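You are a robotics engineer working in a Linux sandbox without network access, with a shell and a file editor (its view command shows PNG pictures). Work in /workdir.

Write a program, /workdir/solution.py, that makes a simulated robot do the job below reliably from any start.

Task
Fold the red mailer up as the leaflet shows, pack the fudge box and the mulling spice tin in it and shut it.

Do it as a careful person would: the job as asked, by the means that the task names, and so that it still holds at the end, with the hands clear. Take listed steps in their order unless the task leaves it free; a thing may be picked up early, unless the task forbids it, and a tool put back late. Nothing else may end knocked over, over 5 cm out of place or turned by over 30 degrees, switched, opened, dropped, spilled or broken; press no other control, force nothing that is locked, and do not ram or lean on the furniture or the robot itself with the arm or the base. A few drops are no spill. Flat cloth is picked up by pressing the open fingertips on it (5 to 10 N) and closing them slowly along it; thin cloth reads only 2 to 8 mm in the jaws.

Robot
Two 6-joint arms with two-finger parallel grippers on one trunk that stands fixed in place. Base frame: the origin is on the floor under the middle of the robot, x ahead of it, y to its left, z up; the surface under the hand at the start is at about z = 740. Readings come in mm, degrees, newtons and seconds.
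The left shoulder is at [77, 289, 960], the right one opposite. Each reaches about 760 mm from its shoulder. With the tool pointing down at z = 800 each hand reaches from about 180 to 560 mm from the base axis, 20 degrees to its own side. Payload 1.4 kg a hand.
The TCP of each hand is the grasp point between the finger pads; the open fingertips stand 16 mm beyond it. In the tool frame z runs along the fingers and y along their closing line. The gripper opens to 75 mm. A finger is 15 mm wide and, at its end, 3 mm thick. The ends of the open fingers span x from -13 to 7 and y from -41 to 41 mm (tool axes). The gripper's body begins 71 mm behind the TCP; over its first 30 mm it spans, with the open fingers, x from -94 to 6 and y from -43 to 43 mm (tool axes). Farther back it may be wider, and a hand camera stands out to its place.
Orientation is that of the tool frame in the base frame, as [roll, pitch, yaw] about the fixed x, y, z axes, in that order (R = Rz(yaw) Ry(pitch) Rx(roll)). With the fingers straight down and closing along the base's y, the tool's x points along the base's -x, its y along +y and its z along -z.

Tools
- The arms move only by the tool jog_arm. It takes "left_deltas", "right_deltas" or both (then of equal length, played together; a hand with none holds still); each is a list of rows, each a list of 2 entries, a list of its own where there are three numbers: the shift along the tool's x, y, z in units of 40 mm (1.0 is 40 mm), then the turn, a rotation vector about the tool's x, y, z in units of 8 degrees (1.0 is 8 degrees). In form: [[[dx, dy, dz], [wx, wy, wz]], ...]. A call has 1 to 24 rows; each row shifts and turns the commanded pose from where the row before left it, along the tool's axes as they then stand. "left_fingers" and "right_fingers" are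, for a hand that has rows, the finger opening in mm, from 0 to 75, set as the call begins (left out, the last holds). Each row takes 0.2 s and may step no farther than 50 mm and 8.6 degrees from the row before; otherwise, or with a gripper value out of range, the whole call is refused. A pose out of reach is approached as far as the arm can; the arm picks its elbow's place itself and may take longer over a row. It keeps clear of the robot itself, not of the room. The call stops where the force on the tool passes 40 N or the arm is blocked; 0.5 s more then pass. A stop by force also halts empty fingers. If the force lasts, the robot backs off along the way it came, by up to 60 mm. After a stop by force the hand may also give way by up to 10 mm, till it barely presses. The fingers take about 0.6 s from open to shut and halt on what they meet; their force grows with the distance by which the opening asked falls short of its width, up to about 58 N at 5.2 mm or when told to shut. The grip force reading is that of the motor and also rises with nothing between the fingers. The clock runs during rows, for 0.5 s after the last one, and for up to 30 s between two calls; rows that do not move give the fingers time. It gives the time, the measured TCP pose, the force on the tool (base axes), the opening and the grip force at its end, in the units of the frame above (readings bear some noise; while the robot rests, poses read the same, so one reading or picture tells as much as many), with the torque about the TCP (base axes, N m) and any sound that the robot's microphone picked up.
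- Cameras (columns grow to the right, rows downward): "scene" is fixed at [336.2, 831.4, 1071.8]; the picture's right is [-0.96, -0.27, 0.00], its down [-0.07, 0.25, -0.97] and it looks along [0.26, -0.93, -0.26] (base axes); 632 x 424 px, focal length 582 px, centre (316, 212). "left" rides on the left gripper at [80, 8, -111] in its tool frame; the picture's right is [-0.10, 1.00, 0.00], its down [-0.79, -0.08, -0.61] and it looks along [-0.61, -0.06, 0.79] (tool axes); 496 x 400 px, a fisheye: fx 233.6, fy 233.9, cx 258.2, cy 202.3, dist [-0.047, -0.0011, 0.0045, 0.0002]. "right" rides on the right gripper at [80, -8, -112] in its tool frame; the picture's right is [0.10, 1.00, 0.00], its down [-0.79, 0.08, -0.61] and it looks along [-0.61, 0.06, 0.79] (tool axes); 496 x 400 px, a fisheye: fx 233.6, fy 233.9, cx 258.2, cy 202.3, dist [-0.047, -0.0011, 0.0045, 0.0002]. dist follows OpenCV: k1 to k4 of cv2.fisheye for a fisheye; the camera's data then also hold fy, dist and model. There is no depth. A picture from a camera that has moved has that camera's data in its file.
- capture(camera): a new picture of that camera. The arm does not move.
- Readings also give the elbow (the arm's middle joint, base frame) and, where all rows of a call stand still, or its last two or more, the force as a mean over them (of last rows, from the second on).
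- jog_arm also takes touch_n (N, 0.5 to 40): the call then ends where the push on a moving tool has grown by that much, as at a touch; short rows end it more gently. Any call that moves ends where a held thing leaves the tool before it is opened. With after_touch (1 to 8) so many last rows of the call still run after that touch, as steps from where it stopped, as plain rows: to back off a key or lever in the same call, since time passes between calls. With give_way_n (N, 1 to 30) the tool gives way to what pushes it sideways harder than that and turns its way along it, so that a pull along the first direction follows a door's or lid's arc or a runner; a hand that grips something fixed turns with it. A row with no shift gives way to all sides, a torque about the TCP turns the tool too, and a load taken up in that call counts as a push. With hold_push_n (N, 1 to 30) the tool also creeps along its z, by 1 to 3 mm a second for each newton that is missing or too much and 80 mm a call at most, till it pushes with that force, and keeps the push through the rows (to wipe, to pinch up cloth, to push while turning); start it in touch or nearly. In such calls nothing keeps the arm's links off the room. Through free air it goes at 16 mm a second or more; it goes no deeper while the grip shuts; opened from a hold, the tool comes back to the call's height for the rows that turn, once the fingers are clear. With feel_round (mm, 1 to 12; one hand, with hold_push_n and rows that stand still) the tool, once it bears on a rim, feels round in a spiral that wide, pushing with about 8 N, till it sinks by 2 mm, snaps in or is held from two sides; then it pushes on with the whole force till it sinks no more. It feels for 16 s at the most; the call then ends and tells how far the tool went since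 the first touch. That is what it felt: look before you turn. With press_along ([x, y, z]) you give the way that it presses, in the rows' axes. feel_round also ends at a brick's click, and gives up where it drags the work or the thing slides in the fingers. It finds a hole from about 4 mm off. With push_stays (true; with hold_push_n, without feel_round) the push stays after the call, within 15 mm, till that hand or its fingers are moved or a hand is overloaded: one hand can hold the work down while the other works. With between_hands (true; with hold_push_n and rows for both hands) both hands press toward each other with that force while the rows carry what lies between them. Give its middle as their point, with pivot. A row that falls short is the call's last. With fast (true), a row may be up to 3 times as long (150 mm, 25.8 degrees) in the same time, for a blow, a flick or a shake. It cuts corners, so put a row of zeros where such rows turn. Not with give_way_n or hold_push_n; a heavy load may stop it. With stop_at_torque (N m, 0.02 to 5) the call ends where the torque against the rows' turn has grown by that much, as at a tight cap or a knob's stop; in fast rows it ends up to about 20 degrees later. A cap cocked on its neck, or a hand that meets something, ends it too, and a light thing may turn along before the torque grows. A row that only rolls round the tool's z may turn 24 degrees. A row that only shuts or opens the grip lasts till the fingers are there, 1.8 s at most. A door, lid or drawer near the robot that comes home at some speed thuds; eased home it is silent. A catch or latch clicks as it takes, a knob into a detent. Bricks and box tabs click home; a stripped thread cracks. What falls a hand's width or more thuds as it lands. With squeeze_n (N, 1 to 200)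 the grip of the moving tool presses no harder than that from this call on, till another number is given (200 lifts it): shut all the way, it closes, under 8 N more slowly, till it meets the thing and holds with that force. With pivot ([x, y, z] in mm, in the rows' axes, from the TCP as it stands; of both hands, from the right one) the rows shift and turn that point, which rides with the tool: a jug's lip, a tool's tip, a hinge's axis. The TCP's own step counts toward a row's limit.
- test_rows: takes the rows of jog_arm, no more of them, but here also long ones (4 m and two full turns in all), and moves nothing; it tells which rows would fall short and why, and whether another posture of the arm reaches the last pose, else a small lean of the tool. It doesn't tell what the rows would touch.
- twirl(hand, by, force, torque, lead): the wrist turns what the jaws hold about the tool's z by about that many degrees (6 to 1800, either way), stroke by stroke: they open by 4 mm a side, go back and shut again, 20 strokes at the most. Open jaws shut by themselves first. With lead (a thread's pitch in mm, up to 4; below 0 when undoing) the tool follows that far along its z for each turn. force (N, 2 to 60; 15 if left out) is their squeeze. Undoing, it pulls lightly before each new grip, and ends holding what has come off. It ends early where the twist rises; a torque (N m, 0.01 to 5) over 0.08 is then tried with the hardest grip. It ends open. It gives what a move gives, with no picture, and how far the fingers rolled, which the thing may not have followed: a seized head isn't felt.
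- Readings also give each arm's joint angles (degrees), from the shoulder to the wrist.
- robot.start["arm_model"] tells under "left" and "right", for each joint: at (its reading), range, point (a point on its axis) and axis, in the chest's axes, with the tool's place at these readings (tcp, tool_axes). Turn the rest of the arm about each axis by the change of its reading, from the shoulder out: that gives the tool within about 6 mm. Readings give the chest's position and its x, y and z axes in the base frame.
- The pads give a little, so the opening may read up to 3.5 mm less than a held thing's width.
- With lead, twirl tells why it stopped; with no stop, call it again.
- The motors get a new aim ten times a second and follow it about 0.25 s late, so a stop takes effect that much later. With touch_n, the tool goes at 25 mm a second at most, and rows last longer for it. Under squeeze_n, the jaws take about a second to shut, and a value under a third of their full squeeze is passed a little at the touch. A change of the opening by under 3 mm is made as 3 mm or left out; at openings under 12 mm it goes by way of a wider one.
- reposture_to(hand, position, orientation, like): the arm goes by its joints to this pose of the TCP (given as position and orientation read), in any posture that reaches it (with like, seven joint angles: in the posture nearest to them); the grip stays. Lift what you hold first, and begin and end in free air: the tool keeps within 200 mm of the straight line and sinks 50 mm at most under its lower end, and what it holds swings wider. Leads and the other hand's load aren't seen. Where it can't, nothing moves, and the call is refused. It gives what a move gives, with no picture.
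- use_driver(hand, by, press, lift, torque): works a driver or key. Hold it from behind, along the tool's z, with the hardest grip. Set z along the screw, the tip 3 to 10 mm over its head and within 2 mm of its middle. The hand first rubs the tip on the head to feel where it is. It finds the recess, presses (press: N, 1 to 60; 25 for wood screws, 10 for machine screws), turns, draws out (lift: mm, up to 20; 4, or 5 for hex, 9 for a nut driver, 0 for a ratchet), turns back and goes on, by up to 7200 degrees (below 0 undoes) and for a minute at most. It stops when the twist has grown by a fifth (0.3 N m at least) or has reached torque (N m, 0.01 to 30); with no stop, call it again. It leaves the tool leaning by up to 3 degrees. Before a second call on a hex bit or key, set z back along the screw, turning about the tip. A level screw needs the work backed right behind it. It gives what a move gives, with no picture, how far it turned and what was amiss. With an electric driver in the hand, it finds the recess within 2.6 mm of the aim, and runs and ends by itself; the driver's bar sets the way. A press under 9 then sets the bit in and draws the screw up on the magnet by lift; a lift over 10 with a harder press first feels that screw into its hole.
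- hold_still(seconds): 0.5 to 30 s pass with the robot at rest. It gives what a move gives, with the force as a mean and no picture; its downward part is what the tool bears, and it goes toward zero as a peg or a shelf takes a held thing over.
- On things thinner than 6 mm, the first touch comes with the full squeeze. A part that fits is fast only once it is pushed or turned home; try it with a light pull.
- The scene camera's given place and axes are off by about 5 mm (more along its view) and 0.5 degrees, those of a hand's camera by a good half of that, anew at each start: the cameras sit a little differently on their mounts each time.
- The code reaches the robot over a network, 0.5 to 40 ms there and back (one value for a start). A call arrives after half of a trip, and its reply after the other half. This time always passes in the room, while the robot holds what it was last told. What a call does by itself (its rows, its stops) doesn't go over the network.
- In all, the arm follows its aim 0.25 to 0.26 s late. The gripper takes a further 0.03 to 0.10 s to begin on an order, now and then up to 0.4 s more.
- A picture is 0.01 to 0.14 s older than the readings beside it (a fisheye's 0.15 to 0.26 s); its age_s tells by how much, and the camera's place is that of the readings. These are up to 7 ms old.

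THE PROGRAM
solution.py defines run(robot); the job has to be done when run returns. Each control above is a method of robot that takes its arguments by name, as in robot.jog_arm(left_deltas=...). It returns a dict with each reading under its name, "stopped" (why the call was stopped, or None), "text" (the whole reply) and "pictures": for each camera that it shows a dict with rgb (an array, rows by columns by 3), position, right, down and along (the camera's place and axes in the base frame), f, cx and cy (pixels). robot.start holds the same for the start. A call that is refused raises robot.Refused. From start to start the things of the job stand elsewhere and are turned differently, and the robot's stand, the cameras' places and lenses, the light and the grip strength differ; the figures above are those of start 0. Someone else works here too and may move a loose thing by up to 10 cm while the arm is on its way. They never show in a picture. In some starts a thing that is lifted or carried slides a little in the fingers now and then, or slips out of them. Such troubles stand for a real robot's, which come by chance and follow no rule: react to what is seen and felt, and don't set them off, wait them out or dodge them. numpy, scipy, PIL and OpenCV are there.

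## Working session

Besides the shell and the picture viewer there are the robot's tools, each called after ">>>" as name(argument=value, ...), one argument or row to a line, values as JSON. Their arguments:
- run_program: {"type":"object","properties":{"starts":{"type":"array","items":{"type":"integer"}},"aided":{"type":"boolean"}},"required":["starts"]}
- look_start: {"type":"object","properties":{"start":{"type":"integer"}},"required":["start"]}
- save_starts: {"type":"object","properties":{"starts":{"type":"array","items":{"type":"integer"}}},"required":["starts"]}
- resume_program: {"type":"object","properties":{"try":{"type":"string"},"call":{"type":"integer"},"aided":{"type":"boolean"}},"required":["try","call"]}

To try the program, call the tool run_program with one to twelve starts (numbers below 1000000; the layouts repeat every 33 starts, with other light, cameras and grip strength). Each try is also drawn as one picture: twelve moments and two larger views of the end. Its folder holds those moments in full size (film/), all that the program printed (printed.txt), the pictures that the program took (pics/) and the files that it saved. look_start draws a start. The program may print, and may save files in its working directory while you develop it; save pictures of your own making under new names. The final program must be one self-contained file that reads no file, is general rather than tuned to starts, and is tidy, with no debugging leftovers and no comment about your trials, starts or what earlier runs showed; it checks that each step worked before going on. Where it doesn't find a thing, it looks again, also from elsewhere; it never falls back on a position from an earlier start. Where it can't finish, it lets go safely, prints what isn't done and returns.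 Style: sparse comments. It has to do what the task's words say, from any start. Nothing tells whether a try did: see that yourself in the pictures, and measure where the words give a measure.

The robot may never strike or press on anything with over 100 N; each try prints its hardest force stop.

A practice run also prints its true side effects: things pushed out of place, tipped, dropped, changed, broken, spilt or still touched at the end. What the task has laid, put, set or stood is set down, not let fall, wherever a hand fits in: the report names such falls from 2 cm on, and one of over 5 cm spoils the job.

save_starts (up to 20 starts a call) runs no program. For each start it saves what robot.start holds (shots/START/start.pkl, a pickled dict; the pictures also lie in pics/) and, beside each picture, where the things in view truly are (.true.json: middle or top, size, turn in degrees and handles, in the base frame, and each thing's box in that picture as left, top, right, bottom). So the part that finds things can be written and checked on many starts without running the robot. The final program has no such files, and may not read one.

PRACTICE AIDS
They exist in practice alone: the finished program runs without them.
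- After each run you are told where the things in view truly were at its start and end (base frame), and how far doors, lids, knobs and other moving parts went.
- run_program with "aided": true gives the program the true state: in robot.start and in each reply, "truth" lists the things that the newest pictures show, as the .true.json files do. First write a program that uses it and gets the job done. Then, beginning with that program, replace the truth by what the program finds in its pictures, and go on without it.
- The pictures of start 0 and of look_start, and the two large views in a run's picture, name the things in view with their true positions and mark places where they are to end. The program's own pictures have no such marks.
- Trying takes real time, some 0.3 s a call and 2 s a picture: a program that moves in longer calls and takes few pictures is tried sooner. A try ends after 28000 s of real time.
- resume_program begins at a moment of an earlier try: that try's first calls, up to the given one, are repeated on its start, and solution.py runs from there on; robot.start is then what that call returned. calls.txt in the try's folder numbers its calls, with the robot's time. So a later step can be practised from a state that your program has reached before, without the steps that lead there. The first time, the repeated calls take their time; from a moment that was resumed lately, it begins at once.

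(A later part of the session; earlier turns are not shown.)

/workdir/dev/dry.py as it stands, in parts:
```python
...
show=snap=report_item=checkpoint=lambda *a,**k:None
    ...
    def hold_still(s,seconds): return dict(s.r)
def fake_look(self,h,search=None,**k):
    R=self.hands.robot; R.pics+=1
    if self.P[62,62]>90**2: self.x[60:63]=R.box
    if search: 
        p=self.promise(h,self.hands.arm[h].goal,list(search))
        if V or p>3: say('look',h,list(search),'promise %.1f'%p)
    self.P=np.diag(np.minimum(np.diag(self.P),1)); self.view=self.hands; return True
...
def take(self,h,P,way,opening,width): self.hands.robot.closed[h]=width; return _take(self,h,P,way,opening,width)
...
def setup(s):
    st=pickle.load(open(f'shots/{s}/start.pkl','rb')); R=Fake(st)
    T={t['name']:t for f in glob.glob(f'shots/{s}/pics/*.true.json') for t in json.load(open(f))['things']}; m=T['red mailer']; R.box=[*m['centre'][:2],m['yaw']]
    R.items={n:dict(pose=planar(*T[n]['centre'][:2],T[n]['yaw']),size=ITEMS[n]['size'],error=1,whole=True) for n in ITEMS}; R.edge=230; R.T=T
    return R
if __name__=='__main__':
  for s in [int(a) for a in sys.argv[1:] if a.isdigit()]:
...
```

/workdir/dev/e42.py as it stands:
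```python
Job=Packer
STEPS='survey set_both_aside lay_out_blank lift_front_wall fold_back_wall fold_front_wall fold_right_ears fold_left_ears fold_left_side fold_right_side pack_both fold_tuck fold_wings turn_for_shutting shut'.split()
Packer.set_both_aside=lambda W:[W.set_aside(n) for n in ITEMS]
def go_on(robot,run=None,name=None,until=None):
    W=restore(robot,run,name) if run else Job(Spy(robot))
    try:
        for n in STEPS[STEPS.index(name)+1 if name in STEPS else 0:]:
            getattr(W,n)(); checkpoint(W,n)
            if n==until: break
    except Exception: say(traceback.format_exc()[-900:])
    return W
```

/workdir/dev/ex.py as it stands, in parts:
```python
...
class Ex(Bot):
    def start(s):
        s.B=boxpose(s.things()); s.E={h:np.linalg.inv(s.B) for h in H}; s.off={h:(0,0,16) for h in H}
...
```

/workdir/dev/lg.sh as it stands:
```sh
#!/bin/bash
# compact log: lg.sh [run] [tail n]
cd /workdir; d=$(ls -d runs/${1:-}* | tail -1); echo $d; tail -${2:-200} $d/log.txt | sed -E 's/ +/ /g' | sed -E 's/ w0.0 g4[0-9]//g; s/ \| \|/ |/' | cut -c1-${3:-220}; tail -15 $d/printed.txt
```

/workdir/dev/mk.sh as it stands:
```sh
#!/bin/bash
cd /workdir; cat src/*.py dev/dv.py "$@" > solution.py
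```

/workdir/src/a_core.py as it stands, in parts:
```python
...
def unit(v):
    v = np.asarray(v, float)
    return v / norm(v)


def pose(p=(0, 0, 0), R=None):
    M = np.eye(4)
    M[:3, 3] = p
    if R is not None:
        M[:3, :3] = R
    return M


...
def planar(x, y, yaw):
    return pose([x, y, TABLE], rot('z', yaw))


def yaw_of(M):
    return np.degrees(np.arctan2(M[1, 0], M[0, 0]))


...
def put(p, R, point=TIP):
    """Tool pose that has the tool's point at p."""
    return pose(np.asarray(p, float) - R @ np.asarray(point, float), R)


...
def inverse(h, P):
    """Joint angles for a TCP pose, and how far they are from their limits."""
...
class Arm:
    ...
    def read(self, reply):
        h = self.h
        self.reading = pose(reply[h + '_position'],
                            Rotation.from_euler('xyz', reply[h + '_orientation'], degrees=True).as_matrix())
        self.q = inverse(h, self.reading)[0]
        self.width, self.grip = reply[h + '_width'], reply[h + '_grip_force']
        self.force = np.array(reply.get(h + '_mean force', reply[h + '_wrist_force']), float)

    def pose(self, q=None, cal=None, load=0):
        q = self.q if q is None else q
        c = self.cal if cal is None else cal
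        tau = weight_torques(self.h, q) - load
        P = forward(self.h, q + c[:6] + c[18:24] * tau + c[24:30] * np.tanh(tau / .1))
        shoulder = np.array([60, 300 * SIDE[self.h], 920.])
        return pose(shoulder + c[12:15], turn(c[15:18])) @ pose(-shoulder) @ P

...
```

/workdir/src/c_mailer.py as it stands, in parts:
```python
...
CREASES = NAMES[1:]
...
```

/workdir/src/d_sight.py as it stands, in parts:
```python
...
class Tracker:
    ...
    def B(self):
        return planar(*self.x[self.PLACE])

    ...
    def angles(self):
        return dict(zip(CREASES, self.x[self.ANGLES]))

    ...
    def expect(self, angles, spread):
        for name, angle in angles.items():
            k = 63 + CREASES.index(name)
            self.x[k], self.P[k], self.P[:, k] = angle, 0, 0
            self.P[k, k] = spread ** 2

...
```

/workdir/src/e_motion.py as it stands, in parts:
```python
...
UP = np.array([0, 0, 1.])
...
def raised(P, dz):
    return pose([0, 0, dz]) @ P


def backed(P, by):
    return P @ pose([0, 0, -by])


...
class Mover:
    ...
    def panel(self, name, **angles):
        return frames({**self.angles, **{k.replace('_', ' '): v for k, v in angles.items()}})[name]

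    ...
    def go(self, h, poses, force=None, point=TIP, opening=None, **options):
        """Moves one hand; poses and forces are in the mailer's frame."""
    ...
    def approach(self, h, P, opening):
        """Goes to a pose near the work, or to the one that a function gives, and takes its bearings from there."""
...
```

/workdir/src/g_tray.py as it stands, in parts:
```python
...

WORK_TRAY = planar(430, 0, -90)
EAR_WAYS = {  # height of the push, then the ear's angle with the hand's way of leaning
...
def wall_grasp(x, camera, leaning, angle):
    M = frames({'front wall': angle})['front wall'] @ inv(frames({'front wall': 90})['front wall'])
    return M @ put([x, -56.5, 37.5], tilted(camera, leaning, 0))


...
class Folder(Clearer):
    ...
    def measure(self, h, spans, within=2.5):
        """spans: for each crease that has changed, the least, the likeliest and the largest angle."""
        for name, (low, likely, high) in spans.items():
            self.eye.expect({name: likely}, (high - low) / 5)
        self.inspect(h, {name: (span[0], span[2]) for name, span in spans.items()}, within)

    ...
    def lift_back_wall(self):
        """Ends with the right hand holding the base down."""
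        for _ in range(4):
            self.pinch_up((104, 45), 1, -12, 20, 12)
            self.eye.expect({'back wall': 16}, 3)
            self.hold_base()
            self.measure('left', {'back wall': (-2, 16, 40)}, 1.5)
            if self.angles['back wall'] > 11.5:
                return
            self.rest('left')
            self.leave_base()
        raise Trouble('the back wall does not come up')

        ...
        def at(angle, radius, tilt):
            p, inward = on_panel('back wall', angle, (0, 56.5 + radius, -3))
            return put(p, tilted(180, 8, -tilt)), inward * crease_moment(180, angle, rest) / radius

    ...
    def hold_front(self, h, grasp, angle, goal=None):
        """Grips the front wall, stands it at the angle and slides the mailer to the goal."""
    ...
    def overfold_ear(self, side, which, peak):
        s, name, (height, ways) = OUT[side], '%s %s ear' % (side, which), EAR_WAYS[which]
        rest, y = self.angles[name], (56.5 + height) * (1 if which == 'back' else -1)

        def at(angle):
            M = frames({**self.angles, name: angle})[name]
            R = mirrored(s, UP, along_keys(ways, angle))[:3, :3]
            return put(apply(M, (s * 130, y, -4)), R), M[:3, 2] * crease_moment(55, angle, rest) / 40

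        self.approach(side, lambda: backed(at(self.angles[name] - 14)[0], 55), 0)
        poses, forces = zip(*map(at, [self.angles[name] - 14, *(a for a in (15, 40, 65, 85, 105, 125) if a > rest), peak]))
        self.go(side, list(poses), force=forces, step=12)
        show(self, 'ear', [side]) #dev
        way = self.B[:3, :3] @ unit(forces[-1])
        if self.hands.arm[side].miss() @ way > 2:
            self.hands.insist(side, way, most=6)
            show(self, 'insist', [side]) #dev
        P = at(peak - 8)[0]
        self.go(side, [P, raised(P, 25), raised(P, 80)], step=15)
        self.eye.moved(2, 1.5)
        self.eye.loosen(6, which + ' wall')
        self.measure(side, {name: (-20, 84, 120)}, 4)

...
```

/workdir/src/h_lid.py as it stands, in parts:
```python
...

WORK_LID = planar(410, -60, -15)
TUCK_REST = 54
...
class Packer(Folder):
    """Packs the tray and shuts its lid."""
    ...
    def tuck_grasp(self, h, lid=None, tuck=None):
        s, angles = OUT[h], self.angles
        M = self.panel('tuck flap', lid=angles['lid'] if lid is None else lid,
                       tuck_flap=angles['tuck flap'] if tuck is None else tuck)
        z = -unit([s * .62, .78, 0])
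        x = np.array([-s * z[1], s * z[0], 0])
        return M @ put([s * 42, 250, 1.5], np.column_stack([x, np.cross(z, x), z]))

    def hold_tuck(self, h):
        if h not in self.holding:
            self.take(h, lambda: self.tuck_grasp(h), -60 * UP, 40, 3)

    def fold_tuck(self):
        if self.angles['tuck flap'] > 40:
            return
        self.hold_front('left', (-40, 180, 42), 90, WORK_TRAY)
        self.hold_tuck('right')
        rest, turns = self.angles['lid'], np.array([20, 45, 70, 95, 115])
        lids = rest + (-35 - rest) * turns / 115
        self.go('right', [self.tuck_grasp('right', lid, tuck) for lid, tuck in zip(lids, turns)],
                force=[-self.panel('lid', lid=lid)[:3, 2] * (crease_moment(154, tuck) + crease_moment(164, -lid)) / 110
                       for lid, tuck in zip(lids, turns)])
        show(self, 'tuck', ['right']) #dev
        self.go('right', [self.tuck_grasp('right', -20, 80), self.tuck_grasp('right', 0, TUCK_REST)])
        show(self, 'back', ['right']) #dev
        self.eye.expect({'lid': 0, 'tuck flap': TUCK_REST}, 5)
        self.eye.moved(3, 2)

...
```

View /workdir/runs/070_start2/film.png

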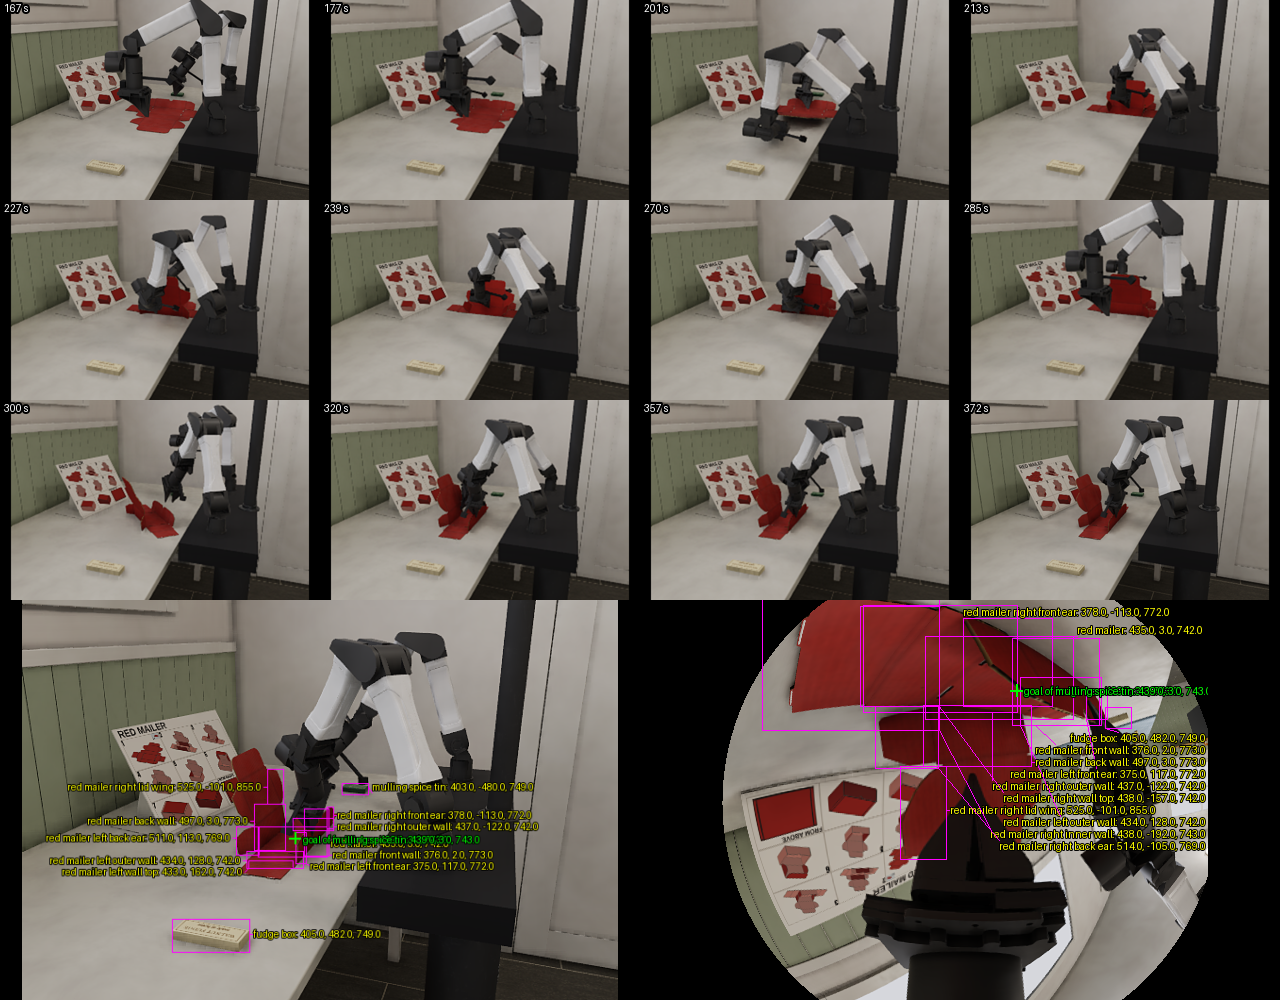

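```bash
cd /workdir; python - <<'E'
p='src/g_tray.py'; s=open(p).read()
a=s.index("        self.approach(side, lambda: backed(at(self.angles[name] - 14)[0], 55), 0)"); b=s.index("        show(self, 'ear', [side]) #dev")
s=s[:a]+'''        def start():
            behind = 51 * np.sin(np.radians(max(0, -self.angles[name]))) * np.sign(y)
            return pose([0, behind, 0]) @ at(max(0, self.angles[name]) - 14)[0]

        self.approach(side, lambda: backed(start(), 55), 0)
        poses, forces = zip(*map(at, [*(a for a in (15, 40, 65, 85, 105, 125) if a > rest), peak]))
        self.go(side, [start(), *poses], force=[np.zeros(3), *forces], step=12)
'''+s[b:]
s=s.replace("self.measure(side, {name: (-20, 84, 120)}, 4)","self.measure(side, {name: (min(rest, 0) - 12, 84, 120)}, 4)")
s=s.replace("WORK_TRAY = planar(430, 0, -90)","WORK_TRAY = planar(424, 0, -90)")
open(p,'w').write(s)
E
sed -i "s/^def fake_look(self,h,search=None,\*\*k):/def fake_look(self,h,search=None,**k):/" dev/dry.py; python dev/dry.py 2 2>&1 | tail -14;  echo "def run(robot): go_on(robot,'069_start2','fold_front_wall')" > dev/r.py; dev/mk.sh dev/e42.py dev/r.py
```

```text
pack_both t=432 n=232 pics=52 cpu=11 {}
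    travel right lack 0 ends 59 -49
ne else {h: opening}):
                           ^^^^^^^^^^^^^^^^^^^^^^^^^^^^^^^^^^^^^^^^^^^^^^^^
  File "src/a_core.py", line 338, in move
    aims[h], heading[h] = self.aims_for(h, poses[h], pushes, point)
                          ~~~~~~~~~~~~~^^^^^^^^^^^^^^^^^^^^^^^^^^^^
  File "/workdir/dev/dry.py", line 54, in aims_for
    def aims_for(self,h,poses,pushes,point): self.arm[h].drag*=0; return _aims(self,h,poses,0*pushes,point)
                                                                         ~~~~~^^^^^^^^^^^^^^^^^^^^^^^^^^^^^
  File "src/a_core.py", line 364, in aims_for
    raise Trouble('a pose is out of the %s arm\'s reach' % h)
Trouble: a pose is out of the right arm's reach
```

```bash
cd /workdir; cat > dev/h.py <<'E'
import sys; sys.argv=sys.argv[:1]; exec(open('/workdir/dev/dry.py').read().split("if __name__")[0])
R=setup(2); W=R.W=Packer(R); W.eye.P*=1e-6
def place(B,**a): W.eye.x[60:63]=[*B[:2,3],yaw_of(B)]; W.eye.x[63:]=0; W.eye.expect({k.replace('_',' '):v for k,v in a.items()},.5)
def tray(**a):
    d={n:90 for n in CREASES if 'lid' not in n and 'tuck' not in n}; d.update({'front wall':88.5,'back wall':88.5}); d.update({k.replace('_',' '):v for k,v in a.items()}); W.eye.expect(d,.5)
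E
cat > /tmp/t.py <<'E'
exec(open('/workdir/dev/h.py').read())
for x in (430,410,400,390):
  for L in (0,-8,-16):
    place(planar(x,0,-90)); tray(lid=L)
    P=W.B@W.tuck_grasp('right'); print(x,L,inverse('right',P),inverse('right',raised(P,60)), inverse('right',W.B@W.tuck_grasp('right',-35,115)))
E
python /tmp/t.py; grep -n "def fold_tuck" -A25 dev/lid.py | head -50
```

```text
430 0 (array([ 22.,  43.,  55.,  66.,  54., -62.]), np.float64(16.72348032955233)) (array([ 22.,  51.,  28.,  86.,  54., -62.]), np.float64(1.663302292342138)) (array([ 30.,  37., 133., -70.,  81., -84.]), np.float64(17.673807516476984))
430 -8 (array([ 21.,  66.,  14.,  93.,  51., -64.]), np.float64(-5.224927988436207)) (array([ 21.,  60.,  14.,  99.,  51., -64.]), np.float64(-18.807711977993222)) (array([ 30.,  37., 133., -70.,  81., -84.]), np.float64(17.673807516476984))
430 -16 (array([ 19.,  69.,  14.,  99.,  48., -65.]), np.float64(-26.352474773147662)) (array([ 19.,  63.,  14., 104.,  48., -65.]), np.float64(-38.50348992551454)) (array([ 30.,  37., 133., -70.,  81., -84.]), np.float64(17.673807516476984))
410 0 (array([ 23.,  37.,  65.,  62.,  55., -61.]), np.float64(25.34538675222214)) (array([ 23.,  41.,  46.,  78.,  55., -61.]), np.float64(9.981436959028201)) (array([ 32.,  35., 137., -73.,  83., -84.]), np.float64(14.97010777868313))
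410 -8 (array([ 21.,  56.,  33.,  83.,  51., -63.]), np.float64(3.6788103012459317)) (array([ 21.,  59.,  14.,  99.,  51., -63.]), np.float64(-11.166243501280533)) (array([ 32.,  35., 137., -73.,  83., -84.]), np.float64(14.97010777868313))
410 -16 (array([ 20.,  68.,  14.,  99.,  48., -64.]), np.float64(-17.202708466199)) (array([ 20.,  63.,  14., 105.,  48., -64.]), np.float64(-29.741119440667717)) (array([ 32.,  35., 137., -73.,  83., -84.]), np.float64(14.97010777868313))
400 0 (array([ 24.,  35.,  69.,  60.,  55., -60.]), np.float64(28.46069644344618)) (array([ 24.,  37.,  52.,  75.,  55., -60.]), np.float64(13.237671567012967)) (array([ 33.,  34., 139., -74.,  84., -84.]), np.float64(13.632173679628579))
400 -8 (array([ 22.,  51.,  43.,  79.,  51., -62.]), np.float64(8.100159972631786)) (array([ 22.,  59.,  14.,  99.,  51., -62.]), np.float64(-11.35650836243984)) (array([ 33.,  34., 139., -74.,  84., -84.]), np.float64(13.632173679628579))
400 -16 (array([ 20.,  68.,  14.,  99.,  48., -64.]), np.float64(-12.64973645309857)) (array([ 20.,  62.,  14., 105.,  48., -64.]), np.float64(-25.38987562299519)) (array([ 33.,  34., 139., -74.,  84., -84.]), np.float64(13.632173679628579))
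390 0 (array([ 24.,  32.,  73.,  58.,  55., -60.]), np.float64(30.275441101013385)) (array([ 24.,  34.,  57.,  72.,  55., -60.]), np.float64(15.58155877125094)) (array([ 34.,  33., 141., -76.,  85., -84.]), np.float64(12.302355318299789))
390 -8 (array([ 22.,  47.,  50.,  75.,  51., -61.]), np.float64(12.499725772798286)) (array([ 22.,  58.,  14., 100.,  51., -61.]), np.float64(-11.550313159761856)) (array([ 34.,  33., 141., -76.,  85., -84.]), np.float64(12.302355318299789))
390 -16 (array([ 20.,  67.,  14.,  99.,  48., -63.]), np.float64(-11.139297423915863)) (array([ 20.,  62.,  14., 105.,  48., -63.]), np.float64(-21.059793540279486)) (array([ 34.,  33., 141., -76.,  85., -84.]), np.float64(12.302355318299789))
16:def fold_tuck(W,peak=115,back=-35):
17-    H=W.hands; h='right'; l0=W.angles['lid']
18-    at=lambda l,t:face_grasp(frames({**W.angles,'lid':l,'tuck flap':t})['tuck flap'],(42,229+20),42,1,-1)
19-    P=at(l0,0); W.reach(h,P@pose([0,0,-55]),40); W.go(h,P,step=20); H.settle(h); H.grip(h,0,wait=6,squeeze_n=30); show(H,'tuck',W.B)
20-    for t in (20,45,70,95,peak):
21-        l=l0+(back-l0)*t/peak; F=(crease_moment(154,t)+crease_moment(164,-l))/110
22-        W.go(h,at(l,t),force=-F*frames({**W.angles,'lid':l})['lid'][:3,2]); show(H,'t%d'%t,W.B,[h])
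23-    snap(H,'scene','tuck')
24-    P=at(-12,62); W.go(h,P); show(H,'back',W.B,[h]); H.grip(h,30,squeeze_n=200); W.go(h,P@pose([0,0,-70])); show(H,'off',W.B,[h])
25-def fold_wing(W,side):
26-    H=W.hands; s=OUT[side]; name=side+' lid wing'; L=frames(W.angles)['lid']; n=L[:3,2]
27-    R=mirrored(s,(0,0,0),(183,-70,-2))[:3,:3]; way=np.sign(R[:,1]@n)
28-    def at(x,d,w):
29-        pt=(0,way*w/2,16); return put(apply(L,(s*x,180,1.5+d)),R,pt),pt
30-    P=at(120,-20,0)[0]
31-    W.reach(side,P@pose([0,0,-40]),0); W.go(side,P); show(H,'behind',W.B,[side])
32-    for t,x,d,w in ((15,120,8,12),(35,115,24,29),(55,106,34,39),(75,95,40,45),(95,80,41,46),(115,65,38,43),(135,54,30,35),(150,48,22,26),(165,45,13,15)):
33-        P,pt=at(x,d,w); f=frames({**W.angles,name:t})[name][:3,2]*crease_moment(99,t)/38
34-        if t>100: f=f-n*(f@n)*min(1,(t-95)/30)
35-        W.go(side,P,force=f,point=pt,opening=w,step=10,wait=3); show(H,'w%d'%t,W.B,[side],pt)
36-        if t in (55,115,165): snap(H,side,'w%d'%t)
37-    H.grip(side,0,squeeze_n=25); show(H,'pinch',W.B,[side]); snap(H,'scene','wing')
38-    for x,d,w in ((52,32,40),(70,50,58),(98,54,62)):
39-        W.go(side,at(x,d,w)[0],opening=w,step=15,wait=2,squeeze_n=200)
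40-    W.go(side,at(x,d,w)[0]@pose([0,0,-50])); show(H,'done',W.B,[side])
41-def take_tuck(W,h):
```

```bash
cd /workdir; cat > /tmp/t.py <<'E'
exec(open('/workdir/dev/h.py').read())
def tg(psi,lid,tuck,s=1,x0=42):
    M=W.panel('tuck flap',lid=lid,tuck_flap=tuck); z=-np.array([s*np.sin(np.radians(psi)),np.cos(np.radians(psi)),0]); x=np.array([-s*z[1],s*z[0],0])
    return W.B@M@put([s*x0,250,1.5],np.column_stack([x,np.cross(z,x),z]))
for x in (424,400,385):
  for L in (0,-10,-20):
    place(planar(x,0,-90)); tray(lid=L); o=f'{x} {L:3d} '
    for psi in (38,50,60,70,80):
        P=tg(psi,L,0); m=lambda P:inverse('right',P)[1]
        o+=f'| {psi}: {m(P):3.0f} {m(backed(P,40)):3.0f} {m(raised(P,40)):3.0f} r{min(m(tg(psi,L+(-35-L)*t/115,t)) for t in (20,45,70,95,115)):3.0f} b{m(tg(psi,0,54)):3.0f}'
    print(o)
E
python /tmp/t.py
```

```text
424   0 | 38:  19  14   9 r 17 b 43| 50:  32  26  22 r 15 b 40| 60:  31  30  31 r 15 b 40| 70:  22  19  22 r 16 b 33| 80:  13  10  13 r 15 b 21
424 -10 | 38:  -8 -15 -17 r 17 b 43| 50:   5  -8  -6 r 15 b 40| 60:  16  10   9 r 15 b 40| 70:  19  18  19 r 16 b 33| 80:  11   8  11 r 13 b 21
424 -20 | 38: -34 -43 -42 r -3 b 43| 50: -21 -28 -28 r  9 b 40| 60:  -8 -16 -15 r 15 b 40| 70:   7  -6   1 r 16 b 33| 80:   9   7   9 r 12 b 21
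400   0 | 38:  28  19  18 r 14 b 38| 50:  40  30  31 r 12 b 35| 60:  32  30  32 r 11 b 34| 70:  22  20  22 r 12 b 34| 80:  13  10  13 r 13 b 22
400 -10 | 38:   1 -13 -11 r 14 b 38| 50:  16   7   7 r 12 b 35| 60:  28  20  20 r 11 b 34| 70:  19  18  19 r 12 b 34| 80:  11   9  11 r 13 b 22
400 -20 | 38: -23 -32 -31 r  8 b 38| 50:  -9 -17 -17 r 12 b 35| 60:   3 -12  -7 r 11 b 34| 70:  17  10  13 r 12 b 34| 80:   9   7   9 r 12 b 22
385   0 | 38:  31  22  21 r 12 b 36| 50:  42  33  34 r  9 b 32| 60:  32  30  32 r  9 b 31| 70:  22  20  22 r  9 b 32| 80:  14  10  14 r 10 b 22
385 -10 | 38:   8  -6 -11 r 12 b 36| 50:  23  12  13 r  9 b 32| 60:  29  23  27 r  9 b 31| 70:  20  18  20 r  9 b 32| 80:  12   9  12 r 10 b 22
385 -20 | 38: -16 -25 -24 r 12 b 36| 50:  -9 -16 -13 r  9 b 32| 60:  11  -3   3 r  9 b 31| 70:  17  16  17 r  9 b 32| 80:  10   8  10 r 10 b 22
```

```bash
cd /workdir; python - <<'E'
p='src/h_lid.py'; s=open(p).read()
s=s.replace("z = -unit([s * .62, .78, 0])","z = -unit([s * .92, .39, 0])")
s=s.replace("WORK_LID = planar(410, -60, -15)","WORK_TUCK, WORK_LID = planar(402, 0, -90), planar(410, -60, -15)")
s=s.replace("self.hold_front('left', (-40, 180, 42), 90, WORK_TRAY)","self.hold_front('left', (-40, 180, 42), 90, WORK_TUCK)")
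s=s.replace("self.take(h, lambda: self.tuck_grasp(h), -60 * UP, 40, 3)","self.take(h, lambda: self.tuck_grasp(h), -55 * UP, 40, 3)")
open(p,'w').write(s)
E
python dev/dry.py 2 2>&1 | tail -18
```

```text
    drag [-114   86] [190   0] 8 of 8
    drag [-114   86] [190   0] 13 of 13
    drag [106 185] [-114  -86] 3 of 3
lay_out_blank t=97 n=47 pics=18 cpu=2 {'arms': (11, 'drag:225')}
lift_front_wall t=134 n=71 pics=24 cpu=4 {}
fold_back_wall t=179 n=96 pics=28 cpu=6 {'joint': (11, 'overfold_back_wall:122'), 'stand': (10, 'lift_back_wall:102')}
fold_front_wall t=198 n=110 pics=31 cpu=7 {}
fold_right_ears t=250 n=133 pics=37 cpu=9 {'arms': (-17, 'overfold_ear:266')}
fold_left_ears t=290 n=150 pics=42 cpu=10 {'arms': (-17, 'overfold_ear:266')}
fold_left_side t=333 n=178 pics=46 cpu=11 {}
fold_right_side t=382 n=210 pics=50 cpu=12 {}
pack_both t=432 n=232 pics=52 cpu=13 {}
fold_tuck t=456 n=242 pics=54 cpu=13 {}
fold_wings t=551 n=295 pics=59 cpu=19 {'joint': (7, 'overfold_wing:108')}
    travel left lack 2 ends 13 14
turn_for_shutting t=570 n=304 pics=60 cpu=27 {}
    look right ['lid', 'tuck flap'] promise 4.8
shut t=606 n=327 pics=63 cpu=32 {}
```

```bash
cd /workdir; dev/mk.sh dev/e42.py dev/r.py
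```

```text
(no output)
```

>>> resume_program(
  try="069_start2",
  call=164,
  aided=true,
)

```text
start 2: the program ran to its end; ended at 434 s after 91 calls; force stops 0; side effects: gift box front is still touched; picture: runs/071_start2/film.png
truly, at the start (base frame, mm): red mailer middle [394.0, 55.0, 741.0], turned -88.0 degrees; fudge box middle [485.0, 322.0, 749.0], turned 28.0 degrees; red mailer inside top [398.0, 55.0, 743.0], turned -88.0 degrees; mulling spice tin middle [320.0, -296.0, 749.0], turned -126.0 degrees; red mailer right front ear middle [312.0, -63.0, 741.0], turned to -0.0 degrees (shut 90.0, open 0.0); red mailer right inner wall middle [402.0, -139.0, 741.0], turned to 0.0 degrees (shut 90.0, open 0.0); red mailer right wall top middle [401.0, -105.0, 741.0], turned to 0.0 degrees (shut 90.0, open 0.0); red mailer right outer wall middle [399.0, -70.0, 741.0], turned to -0.0 degrees (shut 90.0, open 0.0); red mailer front wall middle [306.0, 51.0, 741.0], turned to 0.0 degrees (shut 90.0, open 0.0); red mailer right back ear middle [485.0, -56.0, 741.0], turned to 0.0 degrees (shut 90.0, open 0.0); red mailer back wall middle [482.0, 59.0, 741.0], turned to -0.0 degrees (shut 90.0, open 0.0); red mailer right lid wing middle [573.0, -43.0, 741.0], turned to 0.0 degrees (shut 90.0, open 0.0); red mailer left front ear middle [303.0, 166.0, 741.0], turned to -0.0 degrees (shut 90.0, open 0.0); red mailer left outer wall middle [389.0, 180.0, 741.0], turned to -0.0 degrees (shut 90.0, open 0.0); red mailer lid middle [568.0, 62.0, 741.0], turned to -0.0 degrees (shut 90.0, open 0.0); red mailer left inner wall middle [386.0, 249.0, 741.0], turned to 0.0 degrees (shut 90.0, open 0.0)
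truly, at the end (base frame, mm): red mailer middle [424.0, -3.0, 741.0], turned -89.0 degrees; fudge box middle [405.0, 482.0, 749.0], turned 0.0 degrees; mulling spice tin middle [403.0, -480.0, 749.0], turned 180.0 degrees; red mailer front wall middle [368.0, -4.0, 773.0], turned to 90.9 degrees (shut 90.0, open 0.0); red mailer left wall top middle [422.0, 87.0, 806.0], turned to 72.0 degrees (shut 90.0, open 0.0); red mailer right front ear middle [394.0, -94.0, 771.0], turned to 89.5 degrees (shut 90.0, open 0.0); red mailer left front ear middle [391.0, 86.0, 771.0], turned to 89.5 degrees (shut 90.0, open 0.0); red mailer left inner wall middle [422.0, 80.0, 776.0], turned to 101.5 degrees (shut 90.0, open 0.0); red mailer left outer wall middle [422.0, 90.0, 773.0], turned to 89.4 degrees (shut 90.0, open 0.0); red mailer left back ear middle [454.0, 87.0, 772.0], turned to 89.5 degrees (shut 90.0, open 0.0); red mailer right back ear middle [457.0, -93.0, 772.0], turned to 88.8 degrees (shut 90.0, open 0.0); red mailer right outer wall middle [426.0, -128.0, 742.0], turned to 0.7 degrees (shut 90.0, open 0.0); red mailer back wall middle [480.0, -2.0, 773.0], turned to 89.1 degrees (shut 90.0, open 0.0); red mailer left lid wing middle [493.0, 103.0, 858.0], turned to 0.0 degrees (shut 90.0, open 0.0); red mailer right wall top middle [427.0, -163.0, 742.0], turned to 0.9 degrees (shut 90.0, open 0.0); red mailer lid middle [495.0, -2.0, 858.0], turned to -14.0 degrees (shut 90.0, open 0.0)
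truly, parts that move: red mailer right front ear turns from 90 (shut) to 0 (open) degrees: -0 at the start, -0.6 to 172 on the way, 89.5 at the end; red mailer right inner wall turns from 90 (shut) to 0 (open) degrees: 0 at the start, 0 to 1 on the way, 0.9 at the end; red mailer right wall top turns from 90 (shut) to 0 (open) degrees: 0 at the start, 0 to 1 on the way, 0.9 at the end; red mailer right outer wall turns from 90 (shut) to 0 (open) degrees: -0 at the start, -0 to 5.4 on the way, 0.7 at the end; red mailer front wall turns from 90 (shut) to 0 (open) degrees: 0 at the start, 0 to 91.6 on the way, 90.9 at the end; red mailer right back ear turns from 90 (shut) to 0 (open) degrees: 0 at the start, -40.3 to 172 on the way, 88.8 at the end; red mailer back wall turns from 90 (shut) to 0 (open) degrees: -0 at the start, -0 to 92.4 on the way, 89.1 at the end; red mailer right lid wing turns from 90 (shut) to 0 (open) degrees: 0 at the start, -0.1 to 0 on the way, -0.1 at the end
```

```bash
cd /workdir; dev/lg.sh "" 300 170
```

```text
runs/071_start2
[167] look r ok 170/0/238 s3 d[-0.4 0.1 0.1 0.0 -0.1 0.1] | [2.4 1.1 0.5]
[169] took r:[18 -63 33] e[-2 1 -3] w2.4 g29 | B=90 F=77 lbe=-40 L=-14 rbe=-40 | [2.8 1.9 0.1]
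[171] held r:[22 -66 33] e[2 -3 -4] f[0 0 -6] w2.4 g30 | B=88 F=80 | [3.1 -1.3 0.0]
[177] look l ok 181/13/248 s2 d[-0.7 -0.2 -1.2 0.0 0.3 -0.1] | [0.6 2.2 0.1]
[180] took l:[-39 -62 38] e[1 2 1] w2.7 g29 | F=78 | [0.7 1.1 0.4]
[182] held l:[-38 -58 38] e[2 1 1] f[0 0 -6] w2.7 g29 | B=85 F=85 | [0.1 3.2 0.7]
[184] look r ok 234/7/269 s3 d[0.4 -4.1 -3.6 -0.3 -0.1 0.1] | [0.5 -0.3 0.3]
[186] ear r:[47 48 34] e[-9 12 12] f[-1 3 0] | B=80 rbe=172 | [0.3 -0.8 0.2]
[189] look r ok 315/14/351 s3 d[1.3 -0.4 2.3 0.0 0.2 0.0] rbe=91~1(89) | [-2.3 -0.6 0.4]
[191] look r ok 284/1/310 s2 d[0.1 0.0 0.2 -0.1 -0.1 0.1] | [-2.1 -0.1 0.3]
[192] ear r:[53 -46 39] e[-4 -9 1] f[-1 -3 0] | rbe=89 rfe=172 | [-2.2 -0.2 0.2]
[194] look r ok 300/2/303 s3 d[0.4 0.4 1.0 0.2 0.3 -0.2] rfe=91~1(90) | [-3.6 -0.2 0.5]
CHECKPOINT fold_right_ears 071_start2 194 t=334 cpu=4 {'jog': (24, 151), 'cap': (6, 7)} [427 -3 -90] B=81 F=86 lbe=-40 L=-14 rbe=89 rfe=90
[200] look r ok 293/3/310 s7 d[-0.5 -0.5 -2.2 -0.1 -0.3 0.0] | [-0.5 1.2 0.3]
[202] look r ok 245/14/286 s2 d[0.0 0.1 -0.4 -0.1 0.0 -0.1] | [-0.2 0.8 0.3]
[204] took r:[40 -63 36] e[0 1 -1] w2.7 g29 | F=78 | [-0.6 -0.6 0.2]
[205] held r:[40 -58 38] e[0 1 1] f[0 0 -6] w2.7 g29 | F=86 | [-0.1 -0.7 0.3]
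[207] look l ok 231/4/257 s4 d[1.6 3.4 1.0 0.3 -0.2 0.2] | [-1.5 0.2 -0.2]
[209] ear l:[-47 50 33] e[9 13 10] f[1 3 0] | B=68 lbe=164 | [-1.5 0.1 -0.1]
[212] look l ok 323/9/384 s8 d[-1.2 -1.0 1.2 0.3 -0.1 0.1] lbe=87~1(86) | [0.9 0.1 -0.5]
[214] look l ok 255/5/286 s7 d[-0.1 -0.2 0.1 -0.1 0.3 -0.1] | [0.5 0.8 -0.3]
[215] ear l:[-53 -44 37] e[4 -8 -1] f[1 -3 0] | lbe=86 lfe=172 | [0.8 0.9 -0.3]
[217] look l ok 254/8/281 s1 d[0.2 -0.5 -0.7 0.1 -0.1 0.1] lfe=89~1(90) | [0.7 -0.4 -0.5]
CHECKPOINT fold_left_ears 071_start2 217 t=381 cpu=8 {'jog': (41, 248), 'cap': (12, 14)} [426 0 -89] B=68 F=86 lbe=86 lfe=90 L=-14 rbe=89 rfe=90
[218] held r:[39 -59 38] e[-1 0 1] f[0 0 -6] w2.7 g30 | [0.7 -0.4 -0.5]
[219] held r:[40 -56 38] e[0 0 0] f[0 0 -6] w2.7 g29 | F=90 | [0.8 -0.4 -0.5]
[221] look l ok 233/11/266 s3 d[-0.3 -0.1 -0.3 -0.1 0.0 0.0] | [0.7 -0.4 -0.4]
[223] upright l:[-83 55 20] e[-3 -6 -8] f[0 -4 0] | B=92 | [-1.9 -6.3 2.4] tilt1
[226] look l ok 238/10/276 s8 d[5.1 17.0 13.8 2.3 -1.2 0.7] | [0.2 -0.6 -0.7]
[228] look l ok 247/20/286 s1 d[0.3 -0.1 -0.2 0.0 0.0 0.1] | [0.1 -1.0 -0.7]
[229] tipped l:[-259 -15 29] e[-1 -1 2] r:[43 -55 43] e[-1 -2 0] f[0 0 -4] w2.7 g29 | ro=5 | [3.0 0.8 -1.8] tilt5
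[233] look l ok 204/12/272 s11 d[0.0 -4.6 -7.4 -1.3 0.8 -0.3] lt=1~2(4) li=1~2(3) | [-0.1 1.3 -0.5]
[234] s15 l:[-202 -18 32] e[-1 -4 0] f[0 0 1] | B=91 li=7 lo=13 lt=8 ro=1 | [-0.2 1.4 -0.6]
[235] s30 l:[-185 -16 64] e[0 -2 -1] f[1 0 1] | lo=29 | [-0.2 1.5 -0.7]
[236] s48 l:[-147 -15 96] e[1 -1 1] f[1 0 0] | lo=57 | [-0.2 1.5 -0.7]
[237] s65 l:[-103 -13 103] e[0 -1 0] f[1 0 -1] | lbe=89 lo=83 | [-0.3 1.4 -0.6]
[238] s78 l:[-75 -12 88] e[-4 -6 -5] f[1 0 -2] w25.1 | li=13 lo=90 lt=35 | [-0.3 1.6 -0.8]
[239] s88 l:[-56 -6 71] e[-3 -8 -5] f[0 0 -2] w52.1 | li=10 lt=79 | [-0.3 1.6 -0.8]
[240] z38 l:[-97 10 39] e[-2 0 1] f[0 0 -2] w49.1 | lt=98 | [0.0 1.6 -0.8]
[241] z28 l:[-97 12 31] e[-2 -2 3] f[0 0 -2] w44.3 | li=31 | [0.0 1.8 -0.8]
[242] z19 l:[-96 14 19] e[-1 -3 0] f[0 0 -2] w39.7 | li=48 | [0.0 1.8 -0.8]
CHECKPOINT left_curled 071_start2 242 t=414 cpu=9 {'jog': (62, 355), 'cap': (16, 18)} [421 -3 -88] B=89 F=91 lbe=90 lfe=90 li=48 lo=90 lt=99 L=-14 rbe=89 rfe=90
[243] w36/200 l:[-79 12 10] e[-2 -6 -1] f[0 0 -5] w37.3 | li=57 | [0.1 1.8 -0.8]
[244] w22/200 l:[-86 13 12] e[-2 -5 1] f[0 0 -3] w23.0 g12 | li=83 lt=84 | [0.1 1.8 -0.7] tilt1
[245] w0/20 l:[-87 13 12] e[3 -5 1] f[0 0 -3] w21.9 g16 | li=85 | [0.1 1.4 -0.8] tilt1
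[246] w0/20 l:[-86 14 12] e[5 -4 1] f[0 0 -16] w21.6 g16 | lt=82 | [0.0 1.4 -0.8] tilt1
[247] w13/200 l:[-88 14 12] e[1 -4 1] f[0 0 -16] w15.9 g28 | li=101 lt=72 | [0.0 1.7 -0.8] tilt1
[248] w0/9 l:[-88 14 12] e[2 -4 1] f[0 0 -16] w15.9 g12 | [0.0 1.7 -0.8] tilt1
[249] w0/9 l:[-89 12 10] e[1 -6 -1] f[0 0 -23] w15.9 g12 | [0.0 1.7 -0.8] tilt1
[250] w13/200 l:[-87 13 11] e[1 -5 0] f[0 0 -22] w15.1 g25 | li=102 | [0.0 1.7 -0.9]
[251] w0/14 l:[-89 13 12] e[1 -5 1] f[0 0 -10] w15.1 g11 | [-0.1 1.7 -0.9] tilt1
[252] w0/14 l:[-90 10 8] e[0 -8 -3] f[0 0 -25] w14.9 g11 | [0.0 1.8 -0.8] tilt1
[253] w16/200 l:[-87 15 13] e[0 -3 2] f[0 0 -20] w16.7 g4 | lt=70 | [0.0 2.2 -1.0]
[254] open l:[-86 16 13] e[4 -2 2] f[0 0 -12] w23.8 | lt=72 | [-0.1 2.3 -1.0]
Traceback (most recent call last):
 File "solution.py", line 2080, in go_on
 getattr(W,n)(); checkpoint(W,n)
 ~~~~~~~~~~~~^^
 File "solution.py", line 1775, in fold_left_side
 self.fold_side('left')
 ~~~~~~~~~~~~~~^^^^^^^^
 File "solution.py", line 1746, in fold_side
 raise Trouble('the %s side does not lock' % side)
<run_path>.Trouble: the left side does not lock
```

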